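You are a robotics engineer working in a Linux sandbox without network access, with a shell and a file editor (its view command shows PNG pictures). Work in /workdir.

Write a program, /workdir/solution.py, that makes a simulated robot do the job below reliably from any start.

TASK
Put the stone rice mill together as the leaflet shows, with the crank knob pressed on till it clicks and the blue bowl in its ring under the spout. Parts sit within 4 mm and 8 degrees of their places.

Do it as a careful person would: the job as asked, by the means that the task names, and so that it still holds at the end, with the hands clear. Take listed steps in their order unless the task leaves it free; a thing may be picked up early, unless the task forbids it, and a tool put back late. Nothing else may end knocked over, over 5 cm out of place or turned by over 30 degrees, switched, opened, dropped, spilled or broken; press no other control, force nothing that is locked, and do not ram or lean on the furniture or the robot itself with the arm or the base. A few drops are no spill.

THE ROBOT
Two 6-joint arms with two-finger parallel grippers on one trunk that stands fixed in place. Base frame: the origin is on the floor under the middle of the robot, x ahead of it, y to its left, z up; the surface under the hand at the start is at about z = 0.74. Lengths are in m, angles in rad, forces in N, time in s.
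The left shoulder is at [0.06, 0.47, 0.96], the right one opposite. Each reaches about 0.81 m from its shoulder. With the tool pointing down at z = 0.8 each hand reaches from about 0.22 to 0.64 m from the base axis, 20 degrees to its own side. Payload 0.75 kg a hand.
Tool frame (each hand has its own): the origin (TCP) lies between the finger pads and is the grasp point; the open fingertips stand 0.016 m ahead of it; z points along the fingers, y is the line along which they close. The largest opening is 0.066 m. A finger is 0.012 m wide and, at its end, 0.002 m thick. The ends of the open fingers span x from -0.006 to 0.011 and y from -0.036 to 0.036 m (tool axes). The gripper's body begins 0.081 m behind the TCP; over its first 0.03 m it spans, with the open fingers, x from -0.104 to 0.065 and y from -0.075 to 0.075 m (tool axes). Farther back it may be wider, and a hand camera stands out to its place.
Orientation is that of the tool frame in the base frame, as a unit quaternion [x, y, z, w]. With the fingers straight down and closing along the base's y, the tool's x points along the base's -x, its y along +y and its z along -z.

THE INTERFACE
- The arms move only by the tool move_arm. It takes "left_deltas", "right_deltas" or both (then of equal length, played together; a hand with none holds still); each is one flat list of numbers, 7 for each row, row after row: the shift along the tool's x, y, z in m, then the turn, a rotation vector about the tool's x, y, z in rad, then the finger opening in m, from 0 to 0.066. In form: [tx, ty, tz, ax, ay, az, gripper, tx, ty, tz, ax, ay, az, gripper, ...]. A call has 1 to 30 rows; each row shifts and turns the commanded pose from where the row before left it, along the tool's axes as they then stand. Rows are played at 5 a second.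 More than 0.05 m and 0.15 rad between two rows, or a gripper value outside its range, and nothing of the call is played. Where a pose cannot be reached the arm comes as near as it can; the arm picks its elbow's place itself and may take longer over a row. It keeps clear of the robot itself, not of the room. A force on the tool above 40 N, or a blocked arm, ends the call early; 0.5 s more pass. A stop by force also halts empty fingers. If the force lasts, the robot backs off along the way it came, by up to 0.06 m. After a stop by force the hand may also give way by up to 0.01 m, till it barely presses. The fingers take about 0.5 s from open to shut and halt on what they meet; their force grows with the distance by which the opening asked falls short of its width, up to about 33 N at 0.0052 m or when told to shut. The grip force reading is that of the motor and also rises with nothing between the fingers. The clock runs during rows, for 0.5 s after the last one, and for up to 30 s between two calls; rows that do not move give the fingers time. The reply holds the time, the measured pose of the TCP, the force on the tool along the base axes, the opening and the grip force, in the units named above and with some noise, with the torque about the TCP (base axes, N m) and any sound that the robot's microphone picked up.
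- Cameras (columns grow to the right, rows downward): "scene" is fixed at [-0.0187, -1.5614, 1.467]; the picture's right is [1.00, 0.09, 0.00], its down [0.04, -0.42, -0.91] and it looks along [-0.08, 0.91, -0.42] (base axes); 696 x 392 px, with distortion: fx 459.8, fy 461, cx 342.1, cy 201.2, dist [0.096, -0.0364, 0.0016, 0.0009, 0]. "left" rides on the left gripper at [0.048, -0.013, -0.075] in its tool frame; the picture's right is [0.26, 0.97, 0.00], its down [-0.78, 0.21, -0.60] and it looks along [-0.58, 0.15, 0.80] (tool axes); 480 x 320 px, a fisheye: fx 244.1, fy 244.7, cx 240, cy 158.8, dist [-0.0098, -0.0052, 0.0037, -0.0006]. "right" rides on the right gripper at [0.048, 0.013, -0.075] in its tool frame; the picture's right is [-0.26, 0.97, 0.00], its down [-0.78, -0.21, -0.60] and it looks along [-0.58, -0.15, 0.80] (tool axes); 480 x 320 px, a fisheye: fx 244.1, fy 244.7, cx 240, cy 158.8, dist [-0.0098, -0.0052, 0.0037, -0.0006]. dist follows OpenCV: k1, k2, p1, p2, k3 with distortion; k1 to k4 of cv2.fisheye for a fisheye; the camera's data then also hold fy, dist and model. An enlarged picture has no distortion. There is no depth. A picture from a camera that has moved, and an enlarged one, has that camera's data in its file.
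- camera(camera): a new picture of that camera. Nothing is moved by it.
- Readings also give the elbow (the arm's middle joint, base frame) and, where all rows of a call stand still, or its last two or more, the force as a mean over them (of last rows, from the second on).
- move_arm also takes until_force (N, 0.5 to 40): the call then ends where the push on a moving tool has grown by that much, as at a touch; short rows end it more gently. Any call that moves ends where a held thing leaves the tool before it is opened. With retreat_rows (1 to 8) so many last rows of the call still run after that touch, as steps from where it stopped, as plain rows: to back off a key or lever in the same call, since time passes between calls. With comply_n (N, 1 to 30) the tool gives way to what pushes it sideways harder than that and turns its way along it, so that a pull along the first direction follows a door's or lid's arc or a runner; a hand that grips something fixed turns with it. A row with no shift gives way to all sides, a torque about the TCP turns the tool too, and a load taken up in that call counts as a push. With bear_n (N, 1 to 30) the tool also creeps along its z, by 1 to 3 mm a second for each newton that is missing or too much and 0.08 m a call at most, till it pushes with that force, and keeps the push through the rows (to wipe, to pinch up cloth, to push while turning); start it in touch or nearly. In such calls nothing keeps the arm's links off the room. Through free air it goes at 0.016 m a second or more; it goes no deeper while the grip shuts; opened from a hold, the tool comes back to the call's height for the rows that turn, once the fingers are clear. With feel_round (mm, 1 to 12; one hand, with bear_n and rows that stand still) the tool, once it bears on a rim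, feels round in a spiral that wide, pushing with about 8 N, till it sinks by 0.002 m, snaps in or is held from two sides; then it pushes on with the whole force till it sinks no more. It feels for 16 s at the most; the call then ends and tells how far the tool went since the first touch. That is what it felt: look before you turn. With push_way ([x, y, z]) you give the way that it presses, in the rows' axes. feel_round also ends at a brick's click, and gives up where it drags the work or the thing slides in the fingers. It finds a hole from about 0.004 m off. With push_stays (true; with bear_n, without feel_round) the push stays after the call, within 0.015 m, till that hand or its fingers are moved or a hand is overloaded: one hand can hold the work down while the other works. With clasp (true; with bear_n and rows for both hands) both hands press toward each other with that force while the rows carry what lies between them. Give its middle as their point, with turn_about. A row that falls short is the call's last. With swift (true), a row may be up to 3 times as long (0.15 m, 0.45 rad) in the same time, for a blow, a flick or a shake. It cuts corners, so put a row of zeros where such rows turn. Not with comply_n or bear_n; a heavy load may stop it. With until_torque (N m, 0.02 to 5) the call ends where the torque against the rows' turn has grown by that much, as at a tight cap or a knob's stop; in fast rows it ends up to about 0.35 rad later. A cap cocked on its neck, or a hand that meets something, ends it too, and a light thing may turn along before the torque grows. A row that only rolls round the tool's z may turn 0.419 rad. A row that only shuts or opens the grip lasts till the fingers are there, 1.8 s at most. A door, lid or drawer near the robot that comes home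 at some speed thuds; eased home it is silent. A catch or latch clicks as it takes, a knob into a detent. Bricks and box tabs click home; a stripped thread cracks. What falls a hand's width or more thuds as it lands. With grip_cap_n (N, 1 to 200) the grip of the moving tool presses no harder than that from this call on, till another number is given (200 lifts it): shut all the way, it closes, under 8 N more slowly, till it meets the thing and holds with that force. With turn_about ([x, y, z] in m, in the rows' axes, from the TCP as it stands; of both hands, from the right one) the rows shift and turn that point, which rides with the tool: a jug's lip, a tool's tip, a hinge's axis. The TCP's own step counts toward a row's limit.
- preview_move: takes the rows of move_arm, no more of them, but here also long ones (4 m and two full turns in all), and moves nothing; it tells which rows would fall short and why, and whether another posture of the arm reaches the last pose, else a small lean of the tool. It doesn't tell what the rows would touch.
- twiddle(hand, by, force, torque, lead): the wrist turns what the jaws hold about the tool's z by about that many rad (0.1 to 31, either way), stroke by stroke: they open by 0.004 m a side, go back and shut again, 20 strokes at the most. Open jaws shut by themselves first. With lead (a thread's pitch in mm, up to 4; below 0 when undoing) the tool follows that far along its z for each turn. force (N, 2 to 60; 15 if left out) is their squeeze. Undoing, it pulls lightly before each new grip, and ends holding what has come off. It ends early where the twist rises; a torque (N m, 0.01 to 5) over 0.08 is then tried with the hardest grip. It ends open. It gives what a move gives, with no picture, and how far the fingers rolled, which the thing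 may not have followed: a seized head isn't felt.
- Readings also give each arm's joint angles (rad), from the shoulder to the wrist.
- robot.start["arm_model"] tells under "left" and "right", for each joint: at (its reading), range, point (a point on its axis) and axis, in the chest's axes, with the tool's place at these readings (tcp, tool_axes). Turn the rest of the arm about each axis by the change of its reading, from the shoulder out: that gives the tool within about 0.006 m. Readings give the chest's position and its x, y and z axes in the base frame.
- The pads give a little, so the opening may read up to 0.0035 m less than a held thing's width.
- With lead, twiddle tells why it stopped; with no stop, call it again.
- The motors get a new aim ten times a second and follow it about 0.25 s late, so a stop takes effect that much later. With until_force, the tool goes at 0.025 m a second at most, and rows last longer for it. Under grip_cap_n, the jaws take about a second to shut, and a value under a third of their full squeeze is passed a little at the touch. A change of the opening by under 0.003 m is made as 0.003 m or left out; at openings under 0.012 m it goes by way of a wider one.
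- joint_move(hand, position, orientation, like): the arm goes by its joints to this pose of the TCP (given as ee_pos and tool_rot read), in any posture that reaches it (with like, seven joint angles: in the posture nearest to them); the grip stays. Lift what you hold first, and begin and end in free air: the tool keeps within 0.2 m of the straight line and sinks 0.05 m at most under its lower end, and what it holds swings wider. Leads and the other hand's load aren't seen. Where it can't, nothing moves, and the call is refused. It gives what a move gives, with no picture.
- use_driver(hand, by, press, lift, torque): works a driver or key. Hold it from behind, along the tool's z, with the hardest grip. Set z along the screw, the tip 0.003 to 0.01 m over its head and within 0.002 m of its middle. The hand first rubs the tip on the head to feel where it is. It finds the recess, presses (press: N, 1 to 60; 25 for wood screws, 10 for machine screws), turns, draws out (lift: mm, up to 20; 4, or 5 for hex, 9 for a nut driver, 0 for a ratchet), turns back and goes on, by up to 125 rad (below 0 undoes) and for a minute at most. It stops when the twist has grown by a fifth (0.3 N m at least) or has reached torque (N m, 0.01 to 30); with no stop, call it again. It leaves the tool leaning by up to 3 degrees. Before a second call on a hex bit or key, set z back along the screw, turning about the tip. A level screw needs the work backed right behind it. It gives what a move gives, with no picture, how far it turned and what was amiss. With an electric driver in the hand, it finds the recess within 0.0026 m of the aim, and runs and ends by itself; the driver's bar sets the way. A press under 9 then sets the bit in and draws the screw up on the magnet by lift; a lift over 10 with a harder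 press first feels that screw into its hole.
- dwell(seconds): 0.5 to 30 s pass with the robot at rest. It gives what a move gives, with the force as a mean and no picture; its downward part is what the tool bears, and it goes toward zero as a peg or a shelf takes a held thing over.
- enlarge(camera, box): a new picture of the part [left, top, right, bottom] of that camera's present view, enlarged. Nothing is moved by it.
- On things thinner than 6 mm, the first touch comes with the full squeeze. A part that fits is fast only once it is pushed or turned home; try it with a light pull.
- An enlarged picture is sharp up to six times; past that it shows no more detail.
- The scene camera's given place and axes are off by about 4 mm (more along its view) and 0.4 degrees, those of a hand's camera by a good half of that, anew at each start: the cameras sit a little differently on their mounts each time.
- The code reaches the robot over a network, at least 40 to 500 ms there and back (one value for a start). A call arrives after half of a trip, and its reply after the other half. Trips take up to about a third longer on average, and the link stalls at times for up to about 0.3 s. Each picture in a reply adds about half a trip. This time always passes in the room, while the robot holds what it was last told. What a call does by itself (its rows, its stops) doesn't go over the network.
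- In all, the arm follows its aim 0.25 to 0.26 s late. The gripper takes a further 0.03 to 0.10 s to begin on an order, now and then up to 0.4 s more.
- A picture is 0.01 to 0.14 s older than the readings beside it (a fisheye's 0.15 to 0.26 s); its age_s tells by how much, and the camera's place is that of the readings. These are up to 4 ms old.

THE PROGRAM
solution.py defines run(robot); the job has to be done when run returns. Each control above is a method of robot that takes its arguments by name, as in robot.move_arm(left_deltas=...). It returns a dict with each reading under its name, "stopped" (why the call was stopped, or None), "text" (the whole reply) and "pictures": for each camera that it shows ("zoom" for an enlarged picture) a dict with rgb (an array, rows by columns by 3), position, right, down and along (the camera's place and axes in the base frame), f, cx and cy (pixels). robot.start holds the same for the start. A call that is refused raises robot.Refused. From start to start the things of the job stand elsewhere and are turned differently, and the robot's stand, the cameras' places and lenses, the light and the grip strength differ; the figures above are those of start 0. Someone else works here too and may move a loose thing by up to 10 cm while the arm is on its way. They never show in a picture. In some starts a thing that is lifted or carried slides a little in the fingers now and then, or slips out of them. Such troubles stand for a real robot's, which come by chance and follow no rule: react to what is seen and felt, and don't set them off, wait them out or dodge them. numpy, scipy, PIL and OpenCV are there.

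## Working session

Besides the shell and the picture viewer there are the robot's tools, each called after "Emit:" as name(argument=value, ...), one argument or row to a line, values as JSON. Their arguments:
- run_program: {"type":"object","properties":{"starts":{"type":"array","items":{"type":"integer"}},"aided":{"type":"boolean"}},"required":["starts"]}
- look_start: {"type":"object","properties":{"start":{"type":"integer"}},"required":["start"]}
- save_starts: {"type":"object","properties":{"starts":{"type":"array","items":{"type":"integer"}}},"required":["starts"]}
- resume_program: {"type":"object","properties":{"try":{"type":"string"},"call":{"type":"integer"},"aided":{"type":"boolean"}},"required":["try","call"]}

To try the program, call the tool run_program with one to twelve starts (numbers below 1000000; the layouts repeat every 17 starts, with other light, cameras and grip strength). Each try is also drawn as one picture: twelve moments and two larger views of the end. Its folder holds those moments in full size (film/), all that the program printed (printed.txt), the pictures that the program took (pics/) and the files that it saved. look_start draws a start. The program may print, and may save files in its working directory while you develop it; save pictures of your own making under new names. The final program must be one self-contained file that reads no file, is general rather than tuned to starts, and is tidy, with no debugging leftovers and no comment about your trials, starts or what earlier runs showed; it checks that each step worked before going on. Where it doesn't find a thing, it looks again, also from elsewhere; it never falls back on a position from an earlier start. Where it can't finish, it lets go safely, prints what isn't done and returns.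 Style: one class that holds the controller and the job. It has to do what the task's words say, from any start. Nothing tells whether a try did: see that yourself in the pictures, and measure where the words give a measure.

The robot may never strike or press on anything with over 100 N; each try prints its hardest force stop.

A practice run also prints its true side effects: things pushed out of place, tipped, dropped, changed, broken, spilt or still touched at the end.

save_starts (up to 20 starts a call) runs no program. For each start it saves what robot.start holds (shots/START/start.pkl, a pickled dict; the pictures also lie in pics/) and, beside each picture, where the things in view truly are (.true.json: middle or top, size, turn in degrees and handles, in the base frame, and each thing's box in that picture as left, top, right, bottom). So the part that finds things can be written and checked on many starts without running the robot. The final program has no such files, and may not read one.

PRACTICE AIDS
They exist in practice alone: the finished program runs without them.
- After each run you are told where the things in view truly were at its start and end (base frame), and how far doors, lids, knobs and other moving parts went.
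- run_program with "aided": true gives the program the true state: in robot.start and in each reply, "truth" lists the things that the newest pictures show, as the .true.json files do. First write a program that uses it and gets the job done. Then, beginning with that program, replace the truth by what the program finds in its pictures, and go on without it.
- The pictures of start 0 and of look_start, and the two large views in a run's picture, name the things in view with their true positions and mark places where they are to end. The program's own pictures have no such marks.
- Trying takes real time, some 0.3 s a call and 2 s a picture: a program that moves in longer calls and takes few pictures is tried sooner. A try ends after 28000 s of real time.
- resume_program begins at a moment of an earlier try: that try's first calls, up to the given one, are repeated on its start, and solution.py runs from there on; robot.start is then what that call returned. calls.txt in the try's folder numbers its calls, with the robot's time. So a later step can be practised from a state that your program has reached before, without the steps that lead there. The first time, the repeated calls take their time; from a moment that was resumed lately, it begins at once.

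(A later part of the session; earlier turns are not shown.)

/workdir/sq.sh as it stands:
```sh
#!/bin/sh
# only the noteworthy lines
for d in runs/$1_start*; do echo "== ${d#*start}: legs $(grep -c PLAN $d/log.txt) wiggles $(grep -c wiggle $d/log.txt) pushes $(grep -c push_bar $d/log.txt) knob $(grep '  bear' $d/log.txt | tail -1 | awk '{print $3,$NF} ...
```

```bash
cd /workdir; sed -n 460,905p src/f_job.py
```

```text
        """Whether the point lies well within the view of the hand's camera."""
        local = apply(inverse(self.camera_on(hand, self.tool(hand))), point)
        return (abs(angle_between(local, Z) * unit(local[:2])) < [0.85, 0.55]).all()

    def sight_load(self, hand, views, *targets):
        """Fits the held part, which may have slid in the fingers, and the bodies that it is to meet."""
        part, tool = self.held[hand], views[0].tool
        others = self.things(*(target.source for target in targets))
        trials = []
        for reach, swivel in ((0, 0), (4 * MM, 6 * DEG), (14 * MM, 22 * DEG), (4 * MM, 64 * DEG)):
            load, *rest = trial = [changed(part, pose=tool @ part.in_hand), *map(changed, targets)]
            if reach:
                slides = grid([0], span(swivel, 2 * DEG), [0], span(reach, 1.5 * MM), [0], span(reach, 1.5 * MM))
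                search(load, views, tool @ twist(slides, np.zeros(3)) @ inverse(tool), [*others, *rest], 4.0)
            for _ in range(2):
                fit([(load, slack(np.array([1, 3, 1]) * DEG, np.array([2, 1, 2]) * MM, tool)),
                     *((target, target.slack) for target in rest)], views, others)
            trials.append((load.match - 0.02 * len(trials), trial))
            if load.match > (0.7 if reach else 0.75):
                break
        load, *rest = max(trials, key=lambda scored: scored[0])[1]
        part.pose, part.match, part.in_hand = load.pose, load.match, inverse(tool) @ load.pose
        return rest

    # ---- carrying

    def seat_pose(self, part, parent):
        """Where the part belongs, given its parent; the stone's bar points away from the spout."""
        return shift(apply(parent.pose, part.mouth) - part.depth * Z) @ spin(Z, heading(-self.mill.pose[:3, 0]))

    def parent(self, part):
        return self.parts.get(part.parent, self.mill)

    def seat_places(self, part):
        """The part's seat; the stone may be set on at any turn, since it can be turned on its pivot."""
        seat, turns = self.seat_pose(part, self.parent(part)), spin(Z, np.arange(0, 360, 15 if part.round else 360) * DEG)
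        places = []
        for yaw in [0.0] if part.round else np.arange(-180, 180, 5) * DEG:
            bar_end = apply(seat @ spin(Z, np.linspace(0, yaw)), 0.09 * X)  # it is hard to push where it is far away
            places.append(Record(poses=seat @ spin(Z, yaw) @ turns, seat=True, dragged=False, floor=0.0,
                                 costs=(yaw != 0) * (0.3 + 0.3 * abs(yaw) + 20 * max(bar_end[:, 0].max() - 0.55, 0)),
                                 lift=part.depth + (0.02 if part.weight else 0.03)))
        return places

    def plan(self, part):
        """The next leg of the part's way: straight to its seat or, if that is awkward, to a spot on the board."""
        bodies, places = self.things(part), [resting_place(part, part.pose), *self.seat_places(part)]
        leg = plan_carry(part, places, bodies)
        if leg is None or leg.cost > 2.5 * CARRY_COST:
            places += free_places(part, self.board, bodies[2:]) + (drag_places(part, bodies) if part.weight else [])
            leg = plan_carry(part, places, bodies)
        if leg is None and distance([self.leaflet], apply(part.pose, part.skin), 0.05).min() < 0.04:
            self.leaflet.pose = self.leaflet.pose @ shift(0.03 * Y)  # the leaflet does not stand where the part lies
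            return self.plan(part)
        if leg is None:
            part.score = 0.0  # it may have been seen wrongly
            raise RuntimeError(f'there is no way to carry the {part.name}')
        return leg

    def hover(self, part, hold):
        """Brings the open hand over the hold and looks at the part from there; tells whether it was seen."""
        self.park(other(hold.hand))
        self.opening[hold.hand] = hold.opening
        top = apply(part.pose, part.skin)[:, 2].max()
        self.travel(hold.hand, raised(hold.hand, hold.tool, max(top + 0.03, hold.tool[2, 3] + 0.04)))
        return self.refresh(hold.hand, part)

    def pick(self, part, hold):
        """Takes hold of the part; tells whether it was still where the hold expects it."""
        hand, part.pose = hold.hand, hold.pose
        if not self.hover(part, hold):
            self.seek(part)
            if rests_at(part, hold.pose):
                self.hover(part, hold)
        if not rests_at(part, hold.pose):
            return False
        part.pose = nearest_likeness(part, hold.pose)
        self.approach(hand, part.pose @ inverse(hold.pose) @ hold.tool)
        self.set_fingers(hand, 0.0)
        planned = inverse(hold.tool) @ hold.pose
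        off = inverse(self.tool(hand)) @ part.pose @ inverse(planned)
        slide = np.r_[rotation_vector(off), origin(off)] * [0, 1, 0, 1, 0, 1]  # the fingers take out the rest
        part.in_hand, self.held[hand] = twist(slide, np.zeros(3)) @ planned, part
        self.check_grip(hand)
        return True

    def check_grip(self, hand):
        part = self.held[hand]
        if not -5 * MM < self.width(hand) - part.grasps.width < 3 * MM:
            raise RuntimeError(f'the {part.name} is not rightly in the fingers')

    def load_view(self, hand, camera, points):
        """A picture, by either hand's camera, that shows the held part and the points."""
        part = self.held[hand]
        points = np.r_[apply(self.tool(hand) @ part.in_hand, part.skin), points]
        middle = (points.min(0) + points.max(0)) / 2
        return self.look(camera, middle, max(0.11, 2 * norm(points - middle).max() + 0.02))

    def aligned(self, hand, pose):
        """The tool pose that brings the held part to the pose; a round part's turn about its axis is left as it is."""
        part = self.held[hand]
        now = self.tool(hand) @ part.in_hand
        if part.round:
            pose = shift(origin(pose)) @ turn_onto(now[:3, 2], pose[:3, 2]) @ shift(-origin(now)) @ now
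        poses = pose[None] @ inverse(part.in_hand)
        if part.has_play:  # it may come down a little aslant, where that spares a stretched arm
            axis = unit(np.cross(Z, SHOULDER[hand] - origin(pose)))
            poses = twist(np.outer(np.arange(0, 4.6, 0.5) * DEG, np.r_[axis, 0, 0, 0]), origin(pose)) @ poses
        return poses[np.minimum(joints(hand, poses)[:, 2], BENT_ELBOW - 0.08).argmax()]

    def release(self, hand, opening):
        """Eases the arm, lets go and draws the hand up and away."""
        part, tool = self.held[hand], self.tool(hand)
        if self.load[hand] or self.aimed(hand)[2, 3] < tool[2, 3]:
            self.load[hand] = 0.0
            self.play(hand, [shift(2 * MM * Z) @ tool] * 2)
        part.pose, self.held[hand] = tool @ part.in_hand, None
        self.set_fingers(hand, opening)
        self.rise(hand, apply(part.pose, part.skin)[:, 2].max() - tool[2, 3] + 0.03)

    def watch(self, hand, target, elevations=(25, 35)):
        """Sets the other hand's camera beside the target; gives the hands whose cameras now see it."""
        options = [(d, b, e, 0) for d in (0.24, 0.3, 0.37, 0.44, 0.52) for e in elevations for b in (0, 20, -20, 40, -40)]
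        return [hand, other(hand)] if self.go_to_see(other(hand), target, options) else [hand]

    def set_down(self, hand, hold):
        """Stands or lays the held part on the board."""
        part = self.held[hand]
        self.travel(hand, shift(0.04 * Z) @ hold.pose @ inverse(part.in_hand))
        cameras = self.watch(hand, origin(hold.pose) + 0.04 * Z)
        self.check_grip(hand)
        self.sight_load(hand, [self.load_view(hand, camera, np.zeros((0, 3))) for camera in cameras])
        goal = self.aligned(hand, hold.pose)
        self.approach(hand, shift(4 * MM * Z) @ goal)
        self.press(hand, goal, 3 * MM)
        self.release(hand, hold.opening)
        part.pose = shift((origin(part.pose) - origin(hold.pose)) * [1, 1, 0]) @ hold.pose

    def put_aside(self, hand):
        """Sets the held part down on a free spot of the board, from where it can be taken anew."""
        part, bodies = self.held[hand], self.things()
        part.pose = self.tool(hand) @ part.in_hand
        hold = min((best_hold(hand, part, place, inverse(part.in_hand), bodies)
                    for place in free_places(part, self.board, bodies[2:])), key=lambda hold: hold.cost, default=None)
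        if hold is None or hold.cost == np.inf:
            raise RuntimeError(f'there is no free spot for the {part.name}')
        self.rise(hand, part.depth + 0.02)
        self.park(other(hand))
        self.set_down(hand, hold)

    def drag(self, hand, hold):
        """Slides the held part over the board, with half of its weight taken off."""
        self.load[hand] = self.held[hand].weight / 2
        self.follow(hand, shift(SAG * Z) @ straight(self.tool(hand), hold.tool), 0.004)
        self.release(hand, hold.opening)

    # ---- fitting

    def sight_seat(self, hand, cameras, target, pose):
        """Looks at the held part and its target, the parent as last seen; gives the tool pose that seats the part."""
        part = self.held[hand]
        around = apply(target.pose, part.mouth) + grid([-1, 1], [-1, 1], [0]) * (0.045 if part.parent == 'mill' else 0.02)
        self.play(hand, [self.aimed(hand)] * 2)  # lets the arm come to rest
        self.check_grip(hand)
        views = [self.load_view(hand, camera, around) for camera in cameras]
        seen, = self.sight_load(hand, views, target)
        uncovered = part.pose[2, 3] > around[0, 2]
        if uncovered and seen.seen > 40 and seen.match < 0.72:  # it may stand farther off than a fit reaches
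            moved, aside = changed(target), span(10 * MM, 1 * MM)
            search(moved, views, shift(grid(aside, aside, span(3 * MM, 1.5 * MM))), [part, *self.things(target.source)])
            seen = max(seen, *self.sight_load(hand, views, moved), key=lambda body: body.match)
        if part.match < 0.3 or seen.seen > 15 and seen.match < 0.35:
            raise RuntimeError(f'the {part.name} and its seat could not be lined up')
        target.pose = seen.pose
        return self.aligned(hand, shift(origin(self.seat_pose(part, target)) - origin(pose)) @ pose)

    def lower_in(self, hand, goal):
        """Lowers the held part into its seat by feel, and frees it where it sticks."""
        part = self.held[hand]
        self.approach(hand, shift((part.depth - 0.5 * MM) * Z) @ goal)
        left, tries = self.press(hand, goal, 3 * MM, 0.6 * part.has_play), 0
        while left > 2 * MM and tries < 3:
            before, entered = left, left < part.depth - 3 * MM
            self.wiggle(hand, (2 + tries) * MM)
            left = self.press(hand, goal, (4 + tries if entered else 1.5) * MM, 0.6 * part.has_play)
            tries = 0 if left < before - 2 * MM else tries + 1

    def centre(self, hand, seated_tool):
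        """Slides a part that has play in its seat to the middle of it."""
        for _ in range(4):
            goal = seated_tool()
            if norm(self.miss(hand, goal)[3:5]) < 1 * MM:
                return
            for _ in range(10):
                if norm(self.miss(hand, goal)[3:5]) > 0.5 * MM:
                    self.steer(hand, goal, 0.0, 0.5)

    def insert(self, hand, hold, lift):
        """Lines the held part up over its seat, lowers it in and lets go."""
        part = self.held[hand]
        parent = self.parent(part)
        above, lean = shift(lift * Z) @ hold.pose @ inverse(part.in_hand), (1.2 if parent.round else 0.3) * DEG
        aside = min(rotate(parent.pose, part.lead_ins), key=lambda aside: strain(hand, shift(aside) @ above) + 20 * norm(aside)
                    + cramp(clearance(hand, shift(aside - 0.02 * Z) @ above, self.width(hand), self.things())))
        miss = self.miss(hand, above)
        if norm(miss[:3]) < 10 * DEG and norm(miss[3:5]) < 15 * MM:
            aside = 0 * aside
        else:
            self.travel(hand, shift(aside + SAG * Z) @ above)
        cameras = self.watch(hand, origin(hold.pose) + part.depth * Z)
        target = changed(parent, source=parent, slack=slack([lean, lean, 1 * DEG], 1 * MM))
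        seated_tool = partial(self.sight_seat, hand, cameras, target, hold.pose)
        goal = shift((part.depth + 14 * MM) * Z) @ seated_tool()
        if joints(hand, goal)[2] < STRAIGHT_ELBOW and not part.weight:
            raise RuntimeError(f'the seat is out of reach, the way that the {part.name} is held')
        self.approach(hand, shift(aside) @ goal)
        if aside.any():
            self.approach(hand, goal, -unit(aside))
        self.lower_in(hand, seated_tool())
        if part.has_play:
            self.centre(hand, seated_tool)
        miss = self.miss(hand, seated_tool())
        if -miss[5] > max(0.45 * part.depth, 2.5 * MM) or norm(miss[3:5]) > 5 * MM:
            raise RuntimeError(f'the {part.name} did not go in')
        if part.name == 'knob':
            self.clicked, pose = False, self.tool(hand) @ part.in_hand
            self.bear_down(hand, 3 * MM)
            part.in_hand = inverse(self.tool(hand)) @ pose  # the fingers may have slid down it
        self.release(hand, hold.opening)
        if parent.round:
            parent.pose = target.pose
        self.confirm(part, cameras)
        if not part.seated:
            raise RuntimeError(f'the {part.name} did not stay in its seat')

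    def confirm(self, part, cameras):
        """Looks for the part at its seat. It counts as lost if it is not there, and as seated if it is home."""
        parent, others = changed(self.parent(part)), self.things(part, self.parent(part))
        home = self.seat_pose(part, parent)
        home = home @ spin(Z, heading(rotate(inverse(home), part.pose[:3, 0])))
        body = changed(part, pose=home)
        views = [self.look(camera, apply(parent.pose, part.mouth), 3 * part.radius + 0.06) for camera in cameras]
        aside = span(6 * MM, 1 * MM)
        search(body, views, shift(grid(aside, aside, np.arange(-3 * MM, part.depth + 3 * MM, 1 * MM))), [parent, *others])
        fit([(body, slack(1 * DEG, 1 * MM)), (parent, slack(0.5 * DEG, 1 * MM))], views, others)
        off = origin(body.pose) - origin(self.seat_pose(part, parent))
        part.score = float(body.match > 0.45)
        part.seated = body.match > 0.45 and off[2] < 3.5 * MM and norm(off[:2]) < (2.5 if part.has_play else 8) * MM
        part.pose = body.pose if part.score else home

    def press_knob(self):
        """Presses the knob with shut fingertips, unless it has clicked already."""
        knob = self.parts['knob']
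        self.assemble(knob)
        if self.clicked:
            return
        for hand in HANDS:
            self.park(hand)
        hand, touch = best_poke(top_pokes(21 * MM * Z), 0.0, shift(np.outer([0.02, 0], Z)) @ knob.pose, self.things())
        self.opening[hand] = 0.0
        self.travel(hand, shift(0.04 * Z) @ knob.pose @ touch)
        body = changed(knob)
        views = [self.look(camera, middle_of(knob), 0.11) for camera in self.watch(hand, middle_of(knob))]
        for _ in range(2):
            fit([(body, slack(0, 2 * MM))], views, self.things(knob))
        if body.match < 0.45:
            knob.seated, knob.score = False, 0.0
            raise RuntimeError('the knob is no longer on the pin')
        self.approach(hand, shift(3 * MM * Z) @ body.pose @ touch)
        self.press(hand, body.pose @ touch, 3 * MM)
        self.bear_down(hand, 8 * MM)
        self.rise(hand, 0.03)
        if not self.clicked:
            raise RuntimeError('the knob did not click')

    # ---- turning the stone

    def sight_stone(self, hand, reach):
        """Measures how the stone lies on its pivot; gives the turn that is left until the crank is in line with the mill.

        The stone has play on the pivot, so the crank's place counts rather than the way that the bar points.
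        """
        stone, mill = self.parts['stone'], changed(self.mill)
        view = self.look(hand, apply(stone.pose, [0.02, 0, 0.05]), 0.22)
        level = shift([*origin(stone.pose)[:2], self.seat_pose(stone, mill)[2, 3]]) @ spin(Z, heading(stone.pose[:3, 0]))
        others, nudges = self.things(stone), twist(np.outer(span(7 * DEG, 1 * DEG), np.r_[Z, 0, 0, 0]), origin(level))
        body = max((changed(stone, pose=level @ spin(Z, yaw)) for yaw in span(reach, 12 * DEG)),
                   key=lambda body: search(body, [view], nudges, others, 3.0))
        flat = np.array([1, 1, 0]) * MM
        fit([(body, slack([0, 0, 2 * DEG], flat)), (mill, slack([0, 0, 0.3 * DEG], flat))], [view],
            self.things(stone, self.mill), slack(0.15 * DEG, 0.7 * MM))
        if body.match < 0.3:
            raise RuntimeError('the stone is not where it should be')
        self.note_turn(heading(rotate(inverse(stone.pose), body.pose[:3, 0])))
        return heading(apply(inverse(body.pose) @ mill.pose, -self.parts['pin'].mouth))

    def note_turn(self, angle):
        motion = twist(np.r_[angle * Z, 0, 0, 0], origin(self.parts['stone'].pose))
        for part in self.parts.values():
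            if part.seated and part.name not in ('peg', 'bush', 'bowl'):
                part.pose = motion @ part.pose

    def push_bar(self, whole):
        """Makes the whole turn, or a stroke of it, with shut fingers at the stone's bar while the other hand watches."""
        stone, sign, angle = self.parts['stone'], np.sign(whole), np.clip(whole, -50 * DEG, 50 * DEG)
        start, done = stone.pose, -sign * 12 * DEG
        hand, touch = best_poke(*bar_pokes(sign), start @ spin(Z, [done, angle / 2, angle]), self.things())
        self.park(other(hand))
        self.opening[hand] = 0.0
        self.travel(hand, shift(0.04 * Z) @ start @ spin(Z, done) @ touch)
        watched = len(self.watch(hand, apply(start, 0.05 * Z), (50, 35))) > 1
        self.approach(hand, start @ spin(Z, done) @ touch)
        aim = angle - watched * sign * 3 * DEG
        for _ in range(12):
            while sign * (aim - done) > 0.3 * DEG:
                pose = start @ spin(Z, done)
                way = sign * unit(np.cross(Z, origin(pose @ touch) - origin(pose)))
                if self.lag(hand) @ way > 0.09:
                    break
                step = np.clip(abs(aim - done) / 2, 0.7 * DEG, 6 * DEG) * norm(origin(touch)[:2])
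                height = np.clip(self.miss(hand, pose @ touch)[5], -7 * MM, 3 * MM)  # friction holds the fingers
                self.steer(hand, shift(-height * Z) @ pose @ touch, step, way=way)
                done = wrap(heading(apply(inverse(start), origin(self.tool(hand)))) - heading(origin(touch)))
                if sign * done > 0:
                    self.note_turn(done - heading(rotate(inverse(start), stone.pose[:3, 0])))
            left = sign * wrap(self.sight_stone(other(hand), 12 * DEG) - whole + angle) if watched else 0.0
            if left < 0.6 * DEG or sign * (aim - done) > 0.3 * DEG:
                break
            aim = done + sign * min(left if left < 2 * DEG else 0.7 * left, 12 * DEG)
        back = shift(SAG * Z) @ twist(np.r_[-sign * 8 * DEG * Z, 0, 0, 0], origin(start)) @ self.tool(hand)
        self.follow(hand, straight(self.aimed(hand), back), 0.004)
        self.rise(hand, 0.05)

    def turn_stone(self, tolerance):
        """Turns the stone until its bar points away from the spout."""
        hand = min(HANDS, key=lambda hand: norm(SHOULDER[hand] - origin(self.mill.pose)))
        for _ in range(9):
            self.visit(hand, apply(self.parts['stone'].pose, 0.04 * Z))
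            left = self.sight_stone(hand, np.pi)
            if abs(left) < tolerance:
                return
            self.push_bar(left)
        raise RuntimeError('the stone could not be turned to its place')

    # ---- the whole job

    def still_holds(self, hand):
        """Whether the part is still in the fingers, by their opening and by sight."""
        part = self.held[hand]
        if self.width(hand) < part.grasps.width - 6 * MM:
            return False
        view = self.load_view(hand, hand, np.zeros((0, 3)))
        self.sight_load(hand, [view])
        return part.grasps.width > 6 * MM or rate(part, view, self.things()) > PLAUSIBLE

    def deliver(self, leg):
        """Takes the held part to the leg's end, trying again for as long as it stays in the fingers."""
        hand, part = leg.take.hand, self.held[leg.take.hand]
        self.load[hand], clear = part.weight, 0.0 if part.weight else 0.03
        for number in range(7 if part.weight else 4):
            try:
                short = leg.leave.pose[2, 3] + leg.place.lift - (self.tool(hand) @ part.in_hand)[2, 3] - SAG
                self.rise(hand, np.clip(short, 0, part.depth + clear) if number else clear)
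                self.check_grip(hand)
                return self.insert(hand, leg.leave, leg.place.lift) if leg.place.seat else self.set_down(hand, leg.leave)
            except RuntimeError as trouble:
                if not self.held[hand] or not self.still_holds(hand):
                    raise
                print(f'Trying again: {trouble}.')
        if not part.weight:
            self.put_aside(hand)
        raise RuntimeError(f'the {part.name} could not be brought to its place')

    def carry(self, part):
        """Takes the part one leg farther on its way, unless it turns out to have been moved."""
        leg = self.plan(part)
        if self.pick(part, leg.take):
            if leg.place.dragged:
                self.drag(leg.take.hand, leg.leave)
            else:
                self.deliver(leg)

    def assemble(self, part):
        """Brings the part to its seat, leg by leg."""
        for _ in range(7):
            for step in (self.review, partial(self.carry, part)):
                if not part.seated:
                    step()
        if not part.seated:
            raise RuntimeError(f'the {part.name} does not get to its seat')

    def let_go(self, hand):
        """Lowers what the hand holds onto whatever is below, opens the fingers and lifts the hand clear."""
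        part = self.held[hand]
        if part and self.still_holds(hand):
            points = apply(self.tool(hand) @ part.in_hand, part.skin)
            drop = min(hit(body, points, -Z + 0 * points).min() for body in self.things())
            self.press(hand, shift(-min(drop, 0.3) * Z) @ self.tool(hand), 3 * MM)
        if part:
            self.release(hand, min(part.grasps.width + 0.02, WIDE_OPEN))
            part.score = 0.0
        elif clearance(hand, self.tool(hand), self.width(hand), self.things()) < 0.02:
            self.load[hand] = 0.0
            self.rise(hand, 0.05)

    def clear_hands(self):
        """Leaves both hands empty and out of the way, as far as that can be done."""
        for step, hand in product((self.let_go, self.let_go, self.park, self.park), HANDS):
            try:
                step(hand)
            except self.troubles as trouble:
                print(f'While clearing the hands: {trouble}.')

    def persist(self, step):
        """Does the step; after a trouble it clears the hands and tries again. Tells whether it worked."""
        for _ in range(7):
            try:
                step()
                return True
            except self.troubles as trouble:
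                print(f'Trouble: {trouble}.')
                self.clear_hands()
        return False

    def steps(self):
        """The job's steps in their order, each with what it achieves."""
        yield 'calibrating on the mill base', self.calibrate
        yield 'finding the board', self.find_board
        for part in self.parts.values():
            yield f'fitting the {part.name}', partial(self.assemble, part)
            if part.name == 'stone':
                yield 'turning the stone to its place', partial(self.turn_stone, 1.2 * DEG)
            if part.name == 'knob':
                yield 'pressing the knob till it clicks', self.press_knob
                yield 'checking the turn of the stone', partial(self.turn_stone, 1.7 * DEG)

    def run(self):
        steps = list(self.steps())
        while steps and self.persist(steps[0][1]):
            steps.pop(0)
        self.clear_hands()
        print(f"Not done: {', '.join(name for name, _ in steps)}." if steps else 'The mill is put together.')


def run(robot):
    MillAssembler(robot).run()
```

```bash
cd /workdir; export OMP_NUM_THREADS=1; grep -n "^class \|Record =" src/*.py; head -30 src/a_geometry.py; ./sq.sh 063 | cut -c1-170 | head -60
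```

```text
src/f_job.py:12:class MillAssembler:
"""Puts the stone rice mill together with two arms and their hand cameras.

The cameras find every thing by fitting the outline of its known shape to the
edges in their pictures. The arms first calibrate themselves on the mill base.
Each part is then carried to its place, by way of the board where it has to
change hands or be stood up, lined up by both cameras and lowered by feel.
"""
import re
from functools import partial
from itertools import product
from types import SimpleNamespace as Record

import cv2
import numpy as np
from scipy.optimize import least_squares, lsq_linear
from scipy.spatial import ConvexHull
from scipy.spatial.transform import Rotation

MM = 0.001
DEG = np.pi / 180
X, Y, Z = np.eye(3)


# ---------------------------------------------------------------- geometry

def norm(v):
    return np.linalg.norm(v, axis=-1)


def unit(v):
== 258: legs 10 wiggles 4 pushes 6 knob -9 True pokes 0 bowl [ 0.2  0.1 -0.2] True
PRINT Trouble: the right hand met something on its way.
== 259: legs 12 wiggles 4 pushes 0 knob -8 True pokes 0 bowl [-0.3  0.3 -0.5] True
== 260: legs 11 wiggles 5 pushes 1 knob -9 True pokes 1 bowl [ 2.3 -0.4 -0.5] True
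  SEEK knob [0.32 0.13 0.76]
== 262: legs 13 wiggles 5 pushes 2 knob -8 True pokes 1 bowl [ 0.6  0.5 -0.3] True
  SEEK bush [ 0.61 -0.4   0.75]
  SEEK bush [ 0.59 -0.38  0.76]
== 263: legs 10 wiggles 2 pushes 3 knob -9 True pokes 0 bowl [0.8 0.2 0. ] True
== 265: legs 9 wiggles 6 pushes 3 knob -7 True pokes 0 bowl [ 0.   1.6 -0.1] True
== 266: legs 12 wiggles 0 pushes 0 knob -8 True pokes 0 bowl [ 1.4  1.2 -0.2] True
  SEEK peg [ 0.31 -0.35  0.76]
== 267: legs 10 wiggles 3 pushes 3 knob -8 True pokes 0 bowl [-0.   0.  -0.3] True
  SEEK bowl [ 0.36 -0.25  0.77]
== 269: legs 11 wiggles 6 pushes 3 knob -9 True pokes 0 bowl [-1.1  0.7  0. ] True
== 270: legs 12 wiggles 0 pushes 1 knob -4 True pokes 0 bowl [0.1 0.2 0.2] True
  SEEK peg [ 0.38 -0.12  0.76]
== 271: legs 10 wiggles 1 pushes 1 knob -10 True pokes 0 bowl [-0.9  0.4 -0.2] True
== 272: legs 9 wiggles 8 pushes 3 knob -9 True pokes 0 bowl [-0.4  1.5 -0.1] True
  SEEK bush [ 0.4  -0.33  0.76]
```

```bash
cd /workdir; cat hooks.py | head -150; cat mk.sh; cat exp5.py
```

```text
# ======================= DEV HOOKS =======================
import pickle, time as _time, traceback, os
_log=open('log.txt','w')
def LOG(*a):
    with np.printoptions(precision=2,suppress=True,linewidth=200): _log.write(' '.join(map(str,a))+'\n');_log.flush()
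def pack(v):
    d=dict(vars(v));d['image']=cv2.imencode('.jpg',np.clip(v.image-12+.5,0,255).astype(np.uint8),[cv2.IMWRITE_JPEG_QUALITY,97,cv2.IMWRITE_JPEG_SAMPLING_FACTOR,cv2.IMWRITE_JPEG_SAMPLING_FACTOR_444])[1];d['directions']={};d['colours']=None;d['glare']=None;return d
DEV=Record(views=[],calls=0,steps=[],depth=0,fits=[],m=None)
class Spy:
    def __init__(s,r): s.r=r;s.start=r.start;s.Refused=r.Refused
    def __getattr__(s,n):
        def call(**k):
            DEV.calls+=1
            out=getattr(s.r,n)(**k)
            if out.get('stopped'): LOG('  STOP',out['stopped'])
            for line in out.get('text','').split('\n'):
                if any(w in line.lower() for w in('sound','click','snap','thud','heard','short','cannot','could not')): LOG('  TEXT',line[:200])
            if 'truth' in out: DEV.truth=out['truth']
            return out
        return call
def lite(b): return Record(name=getattr(b,'name','mill'),pose=b.pose,match=getattr(b,'match',0),seen=getattr(b,'seen',0))
def snapshot(m,tag):
    d={k:v for k,v in vars(m).items() if k not in('robot','lens','readings','troubles') and not callable(v)}
    d['parts']={n:{k:getattr(p,k) for k in('pose','score','in_hand','seated')} for n,p in m.parts.items()};d['held']={h:p and p.name for h,p in m.held.items()}
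    for k in('table','mill','board','leaflet'): d[k]=d[k].pose
    d['lens']={h:{**{k:l[k] for k in('cx','cy','f')},'rgb':np.zeros((320,480,0))} for h,l in m.lens.items()};d['readings']={k:v for k,v in m.readings.items() if k not in('pictures','truth')}
    pickle.dump(d,open('state_%03d.pkl'%DEV.calls,'wb'));LOG('SNAP',DEV.calls,tag)
def restore(robot,d,calls):
    m=MillAssembler.__new__(MillAssembler);vars(m).update(d);m.robot=robot;m.troubles=(RuntimeError,ValueError,getattr(robot,'Refused',RuntimeError));DEV.calls=calls
    m.parts={p.name:p for p in leaflet_parts()}
    for n,p in m.parts.items(): vars(p).update(d['parts'][n])
    m.held={h:m.parts.get(n) for h,n in d['held'].items()}
    m.table=Record(shape=[block((150,1000),(-1000,1000),(-40,0))],pose=d['table']);m.mill=Record(shape=MILL,pose=d['mill'],round=False,seated=True);m.board=Record(shape=BOARD_WITH_MARGIN,pose=d['board']);m.leaflet=Record(shape=LEAFLET,pose=d['leaflet'])
    return m
def trace(name,before=None,after=None):
    f=getattr(MillAssembler,name)
    def g(m,*a,**k):
        if before: before(m,*a,**k)
        t=_time.process_time()
        try: r=f(m,*a,**k)
        except RuntimeError as e:
            if not hasattr(e,'told'): e.told=1;LOG('  RAISE',name,e)
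            raise
        DEV.cpu=_time.process_time()-t
        if after: after(m,r,*a,**k)
        return r
    setattr(MillAssembler,name,g)
def pstr(p): return '%s %.2f %s t%.0f y%.0f'%(p.name,p.score,(middle_of(p)*1e3).round(1),np.arccos(np.clip(p.pose[2,2],-1,1))/DEG,heading(p.pose[:3,2 if abs(p.pose[2,2])<.7 else 0])/DEG) if p.pose is not None else p.name+' none'
def tstr(T): return '%.0f%s'%(np.arccos(-T[2,2])/DEG,'^' if T[2,0]>.02 else '')
def a_look(m,v,*a): v.call=DEV.calls;DEV.views.append(pack(v))
def a_step(m,r,h,w,adv=0,*a,**k):
    e=m.miss(h,w)
    DEV.steps.append(dict(call=DEV.calls,hand=h,want=w,tool=m.tool(h),aim=m.aimed(h),t=m.readings['time'],force=m.readings[h+'_ft_force'],held=m.held[h] and m.held[h].name))
    R=spin(Z,-heading(origin(w)-SHOULDER[h]));g=gap(m.tool(h),m.aimed(h))
    LOG('    s%d err'%DEV.calls,(rotate(R,e[3:])*1e3).round(1),(rotate(R,e[:3])/DEG).round(1),'aim',(rotate(R,g[3:])*1e3).round(1),'F',rotate(R,np.array(m.readings[h+'_ft_force'])).round(0))
_fit=fit
def fit(loose,views,*a,**k):
    _fit(loose,views,*a,**k);DEV.fit=([lite(b) for b,_ in loose],[v.call for v in views if hasattr(v,'call')])
def b_load(m,h,*a): DEV.ih=m.held[h].in_hand
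def a_load(m,r,h,views,*tg):
    p=m.held[h];DEV.fits.append(([lite(b) for b in(p,*r)],[v.call for v in views]));g=gap(DEV.ih,p.in_hand)
    LOG('  load#%d c%d %s %.2f slid'%(len(DEV.fits)-1,DEV.calls,p.name,p.match),(g[3:]*1e3).round(1),(g[:3]/DEG).round(1),'tilt %.1f'%(np.arccos(min(1,p.pose[2,2]))/DEG),*[x for t in r for x in('| tgt %.2f/%d'%(t.match,t.seen),((apply(t.pose,p.mouth)-apply(t.source.pose,p.mouth))*1e3).round(1),'rel',((origin(p.pose)-apply(t.pose,p.mouth))*1e3).round(1))],'cpu %.1f'%DEV.cpu)
def a_refresh(m,r,h,p): DEV.fits.append(([lite(p)],[DEV.views[-1]['call']]));LOG('  refresh#%d'%(len(DEV.fits)-1),pstr(p),'cpu %.1f'%DEV.cpu)
_identify=identify
def identify(part,view,*a):
    t=_time.process_time();b=_identify(part,view,*a)
    if b.score>0: DEV.fits.append(([lite(b)],[view.call]));LOG('    identify#%d'%(len(DEV.fits)-1),pstr(b),'cpu %.1f'%(_time.process_time()-t))
    return b
trace('look',None,a_look);trace('steer',None,a_step);trace('sight_load',b_load,a_load);trace('refresh',None,a_refresh)
trace('calibrate',None,lambda m,r:LOG('calibrated',DEV.calls,origin(m.mill.pose)*1e3,heading(m.mill.pose[:3,0])/DEG,'cpu %.0f'%DEV.cpu))
trace('find_board',None,lambda m,r:LOG('board',DEV.calls,origin(m.board.pose)*1e3,heading(m.board.pose[:3,0])/DEG,'cpu %.0f'%DEV.cpu))
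trace('scan',lambda m,h,t,s,**k:LOG('  scan',DEV.calls,h,t));trace('survey',lambda m:DEV.__setattr__('sc',[p for p in m.parts.values() if p.score<1]),lambda m,r:DEV.sc and LOG('surveyed',DEV.calls,'cpu %.0f'%DEV.cpu,*['\n   '+pstr(p) for p in DEV.sc]))
trace('review',lambda m:snapshot(m,''));trace('seek',lambda m,p:LOG('  SEEK',p.name,middle_of(p)));trace('plan',None,lambda m,r,p:LOG('PLAN',p.name,r.take.hand,'cost %.1f'%r.cost,tstr(r.take.tool),'drag' if r.place.dragged else 'seat' if r.place.seat else origin(r.place.poses[0]),'t=%.0f cpu %.1f'%(m.readings['time'],DEV.cpu)))
trace('set_fingers',None,lambda m,r,h,o:LOG('  fingers',DEV.calls,'%.1f -> %.1f  %.0fN'%(o*1e3,m.width(h)*1e3,m.readings[h+'_finger_force'])))
trace('press',lambda m,*a:LOG('    press'),lambda m,r,*a:LOG('  pressed c%d to %.1f'%(DEV.calls,r*1e3)));trace('wiggle',lambda m,h,r:LOG('  wiggle %.1f'%(r*1e3)))
trace('approach',None,lambda m,r,h,g,*a,**k:LOG('  approached c%d'%DEV.calls,(m.miss(h,g)[3:]*1e3).round(1)))
trace('insert',lambda m,h,o,l:DEV.__setattr__('hand',h) or LOG(' insert',DEV.calls,tstr(o.tool),joints(h,o.tool)));trace('set_down',lambda m,h,o:LOG(' set_down',DEV.calls,tstr(o.tool)))
trace('watch',None,lambda m,r,h,t,*a:LOG('  watch',len(r),'%.2f'%norm(origin(m.camera_on(other(h),m.tool(other(h))))-t)))
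for n in('travel','check_grip','sight_seat','pick'): trace(n)
def dump(): pickle.dump(dict(views=DEV.views,steps=DEV.steps,fits=DEV.fits),open('data.pkl','wb'))

def fake_survey(m):
    T={};exec(open('/workdir/truth_dev.py').read(),T);tr={t['name']:t for t in T['TRUTH'][int(os.getcwd().split('start')[-1].split('/')[0])%17]}
    N={'peg':'pivot peg','bush':'bronze bush','stone':'top stone','pin':'crank pin','grip':'crank grip','knob':'crank knob','hopper':'rice hopper','bowl':'small blue bowl'}
    t=tr['mill base'];G=m.mill.pose@inverse(shift([*t['centre'][:2],0.752])@spin(Z,t['yaw']*DEG)@shift([-0.0575,0,0]))
    b=tr['mill board'];board=Record(shape=BOARD,pose=shift([*b['centre'][:2],.752])@spin(Z,b['yaw']*DEG));m.board.pose=m.leaflet.pose=G@board.pose
    for n,p in m.parts.items():
        t=tr[N[n]];tilt=t['tilt'] if t['tilt']>5 else 0;rest=min(p.rests,key=lambda r:abs(np.arccos(r[2,2])/DEG-tilt))
        c=np.array(t['centre']);c[2]=.752 if supported(c*[1,1,0]+.752*Z,[board]) else .74
        if n=='hopper' and tilt: t=dict(t,yaw=-90)
        p.pose=G@shift(c)@spin(Z,(t['yaw']-90*(tilt>0))*DEG)@rest@shift([-0.0175*(n=='stone'),0,0]);p.score=1.0

trace('travel',None,lambda m,r,h,g:m.held[h] and LOG('  carried c%d'%DEV.calls,(gap(m.tool(h),g)[3:]*1e3).round(1),joints(h,m.tool(h))))
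trace('push_bar',lambda m,a:LOG(' push_bar c%d %.1f'%(DEV.calls,a/DEG)),lambda m,r,a:LOG('  pushed'))
def a_stone(m,r,h,x): DEV.fits.append(DEV.fit);LOG('  stone#%d c%d left %.1f match %.2f'%(len(DEV.fits)-1,DEV.calls,r/DEG,DEV.fit[0][0].match),origin(inverse(DEV.fit[0][1].pose)@DEV.fit[0][0].pose)[:2]*1e3)
trace('sight_stone',None,a_stone)

def a_play(m,r,h,poses,*a):
    if m.load[h]<0: LOG('  bear c%d %.0f N z %.1f'%(DEV.calls,m.load[h],m.tool(h)[2,3]*1e3),(origin(m.tool(h))[:2]*1e3).round(1),np.array(m.readings[h+'_ft_force']),m.clicked)
trace('play',None,a_play)
trace('rise',lambda m,h,z:DEV.__setattr__('z0',m.tool(h)[2,3]),lambda m,r,h,z:LOG('    rose %.0f of %.0f'%((m.tool(h)[2,3]-DEV.z0)*1e3,z*1e3)))

class Abort(Exception): pass
DEV.troubles=0
def print(*a):
    LOG('PRINT',*a);DEV.troubles+=1 if a[0].startswith('Trying') else 3 if a[0].startswith('Trouble') else 0
    if DEV.troubles>MAXTROUBLE: raise Abort()
MAXTROUBLE=17
def a_confirm(m,r,p,h): DEV.fits.append(DEV.fit);b,par=DEV.fit[0];LOG('  confirm#%d %s %.2f/%d %.2f'%(len(DEV.fits)-1,p.name,b.match,b.seen,par.match),((origin(b.pose)-origin(m.seat_pose(p,par)))*1e3).round(1),p.seated)
trace('confirm',None,a_confirm)
_settle=settle
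def settle(body,views,others,reach):
    _settle(body,views,others,reach)
    if reach==8*MM: DEV.fits.append(DEV.fit);LOG('    review#%d'%(len(DEV.fits)-1),pstr(body))

_bp=best_poke
def best_poke(*a):
    h,t=_bp(*a);LOG('  poke',h,(apply(t,[.002,0,FINGER_TIP])*1e3).round(),t[:3,2].round(2));return h,t
#!/bin/sh
cd /workdir; cat src/*.py hooks.py ${1:-exp5}.py > solution.py; python3 -c "import ast;ast.parse(open('solution.py').read())"

FAKE=0
def run(robot):
    if os.path.exists('/workdir/resume.txt'):
        path,calls=open('/workdir/resume.txt').read().split();d=pickle.load(open('/workdir/runs/%s/state_%03d.pkl'%(path,int(calls)),'rb'))
        m=restore(Spy(robot),d,int(calls));m.readings=dict(robot.start);m.calibrate=m.find_board=lambda:0
        if m.parts['pin'].seated: ts=m.turn_stone;m.turn_stone=lambda t:t>1.5*DEG and ts(t)
    else:
        m=MillAssembler(Spy(robot))
        if FAKE: m.find_board=lambda:fake_survey(m)
    try: m.run()
    except Exception: LOG(traceback.format_exc()[-700:])
    dump();snapshot(m,'end')
```

```bash
cd /workdir; ./mk.sh; ls resume.txt 2>/dev/null; cp -r src src_c13a
```

```text
(no output)
```

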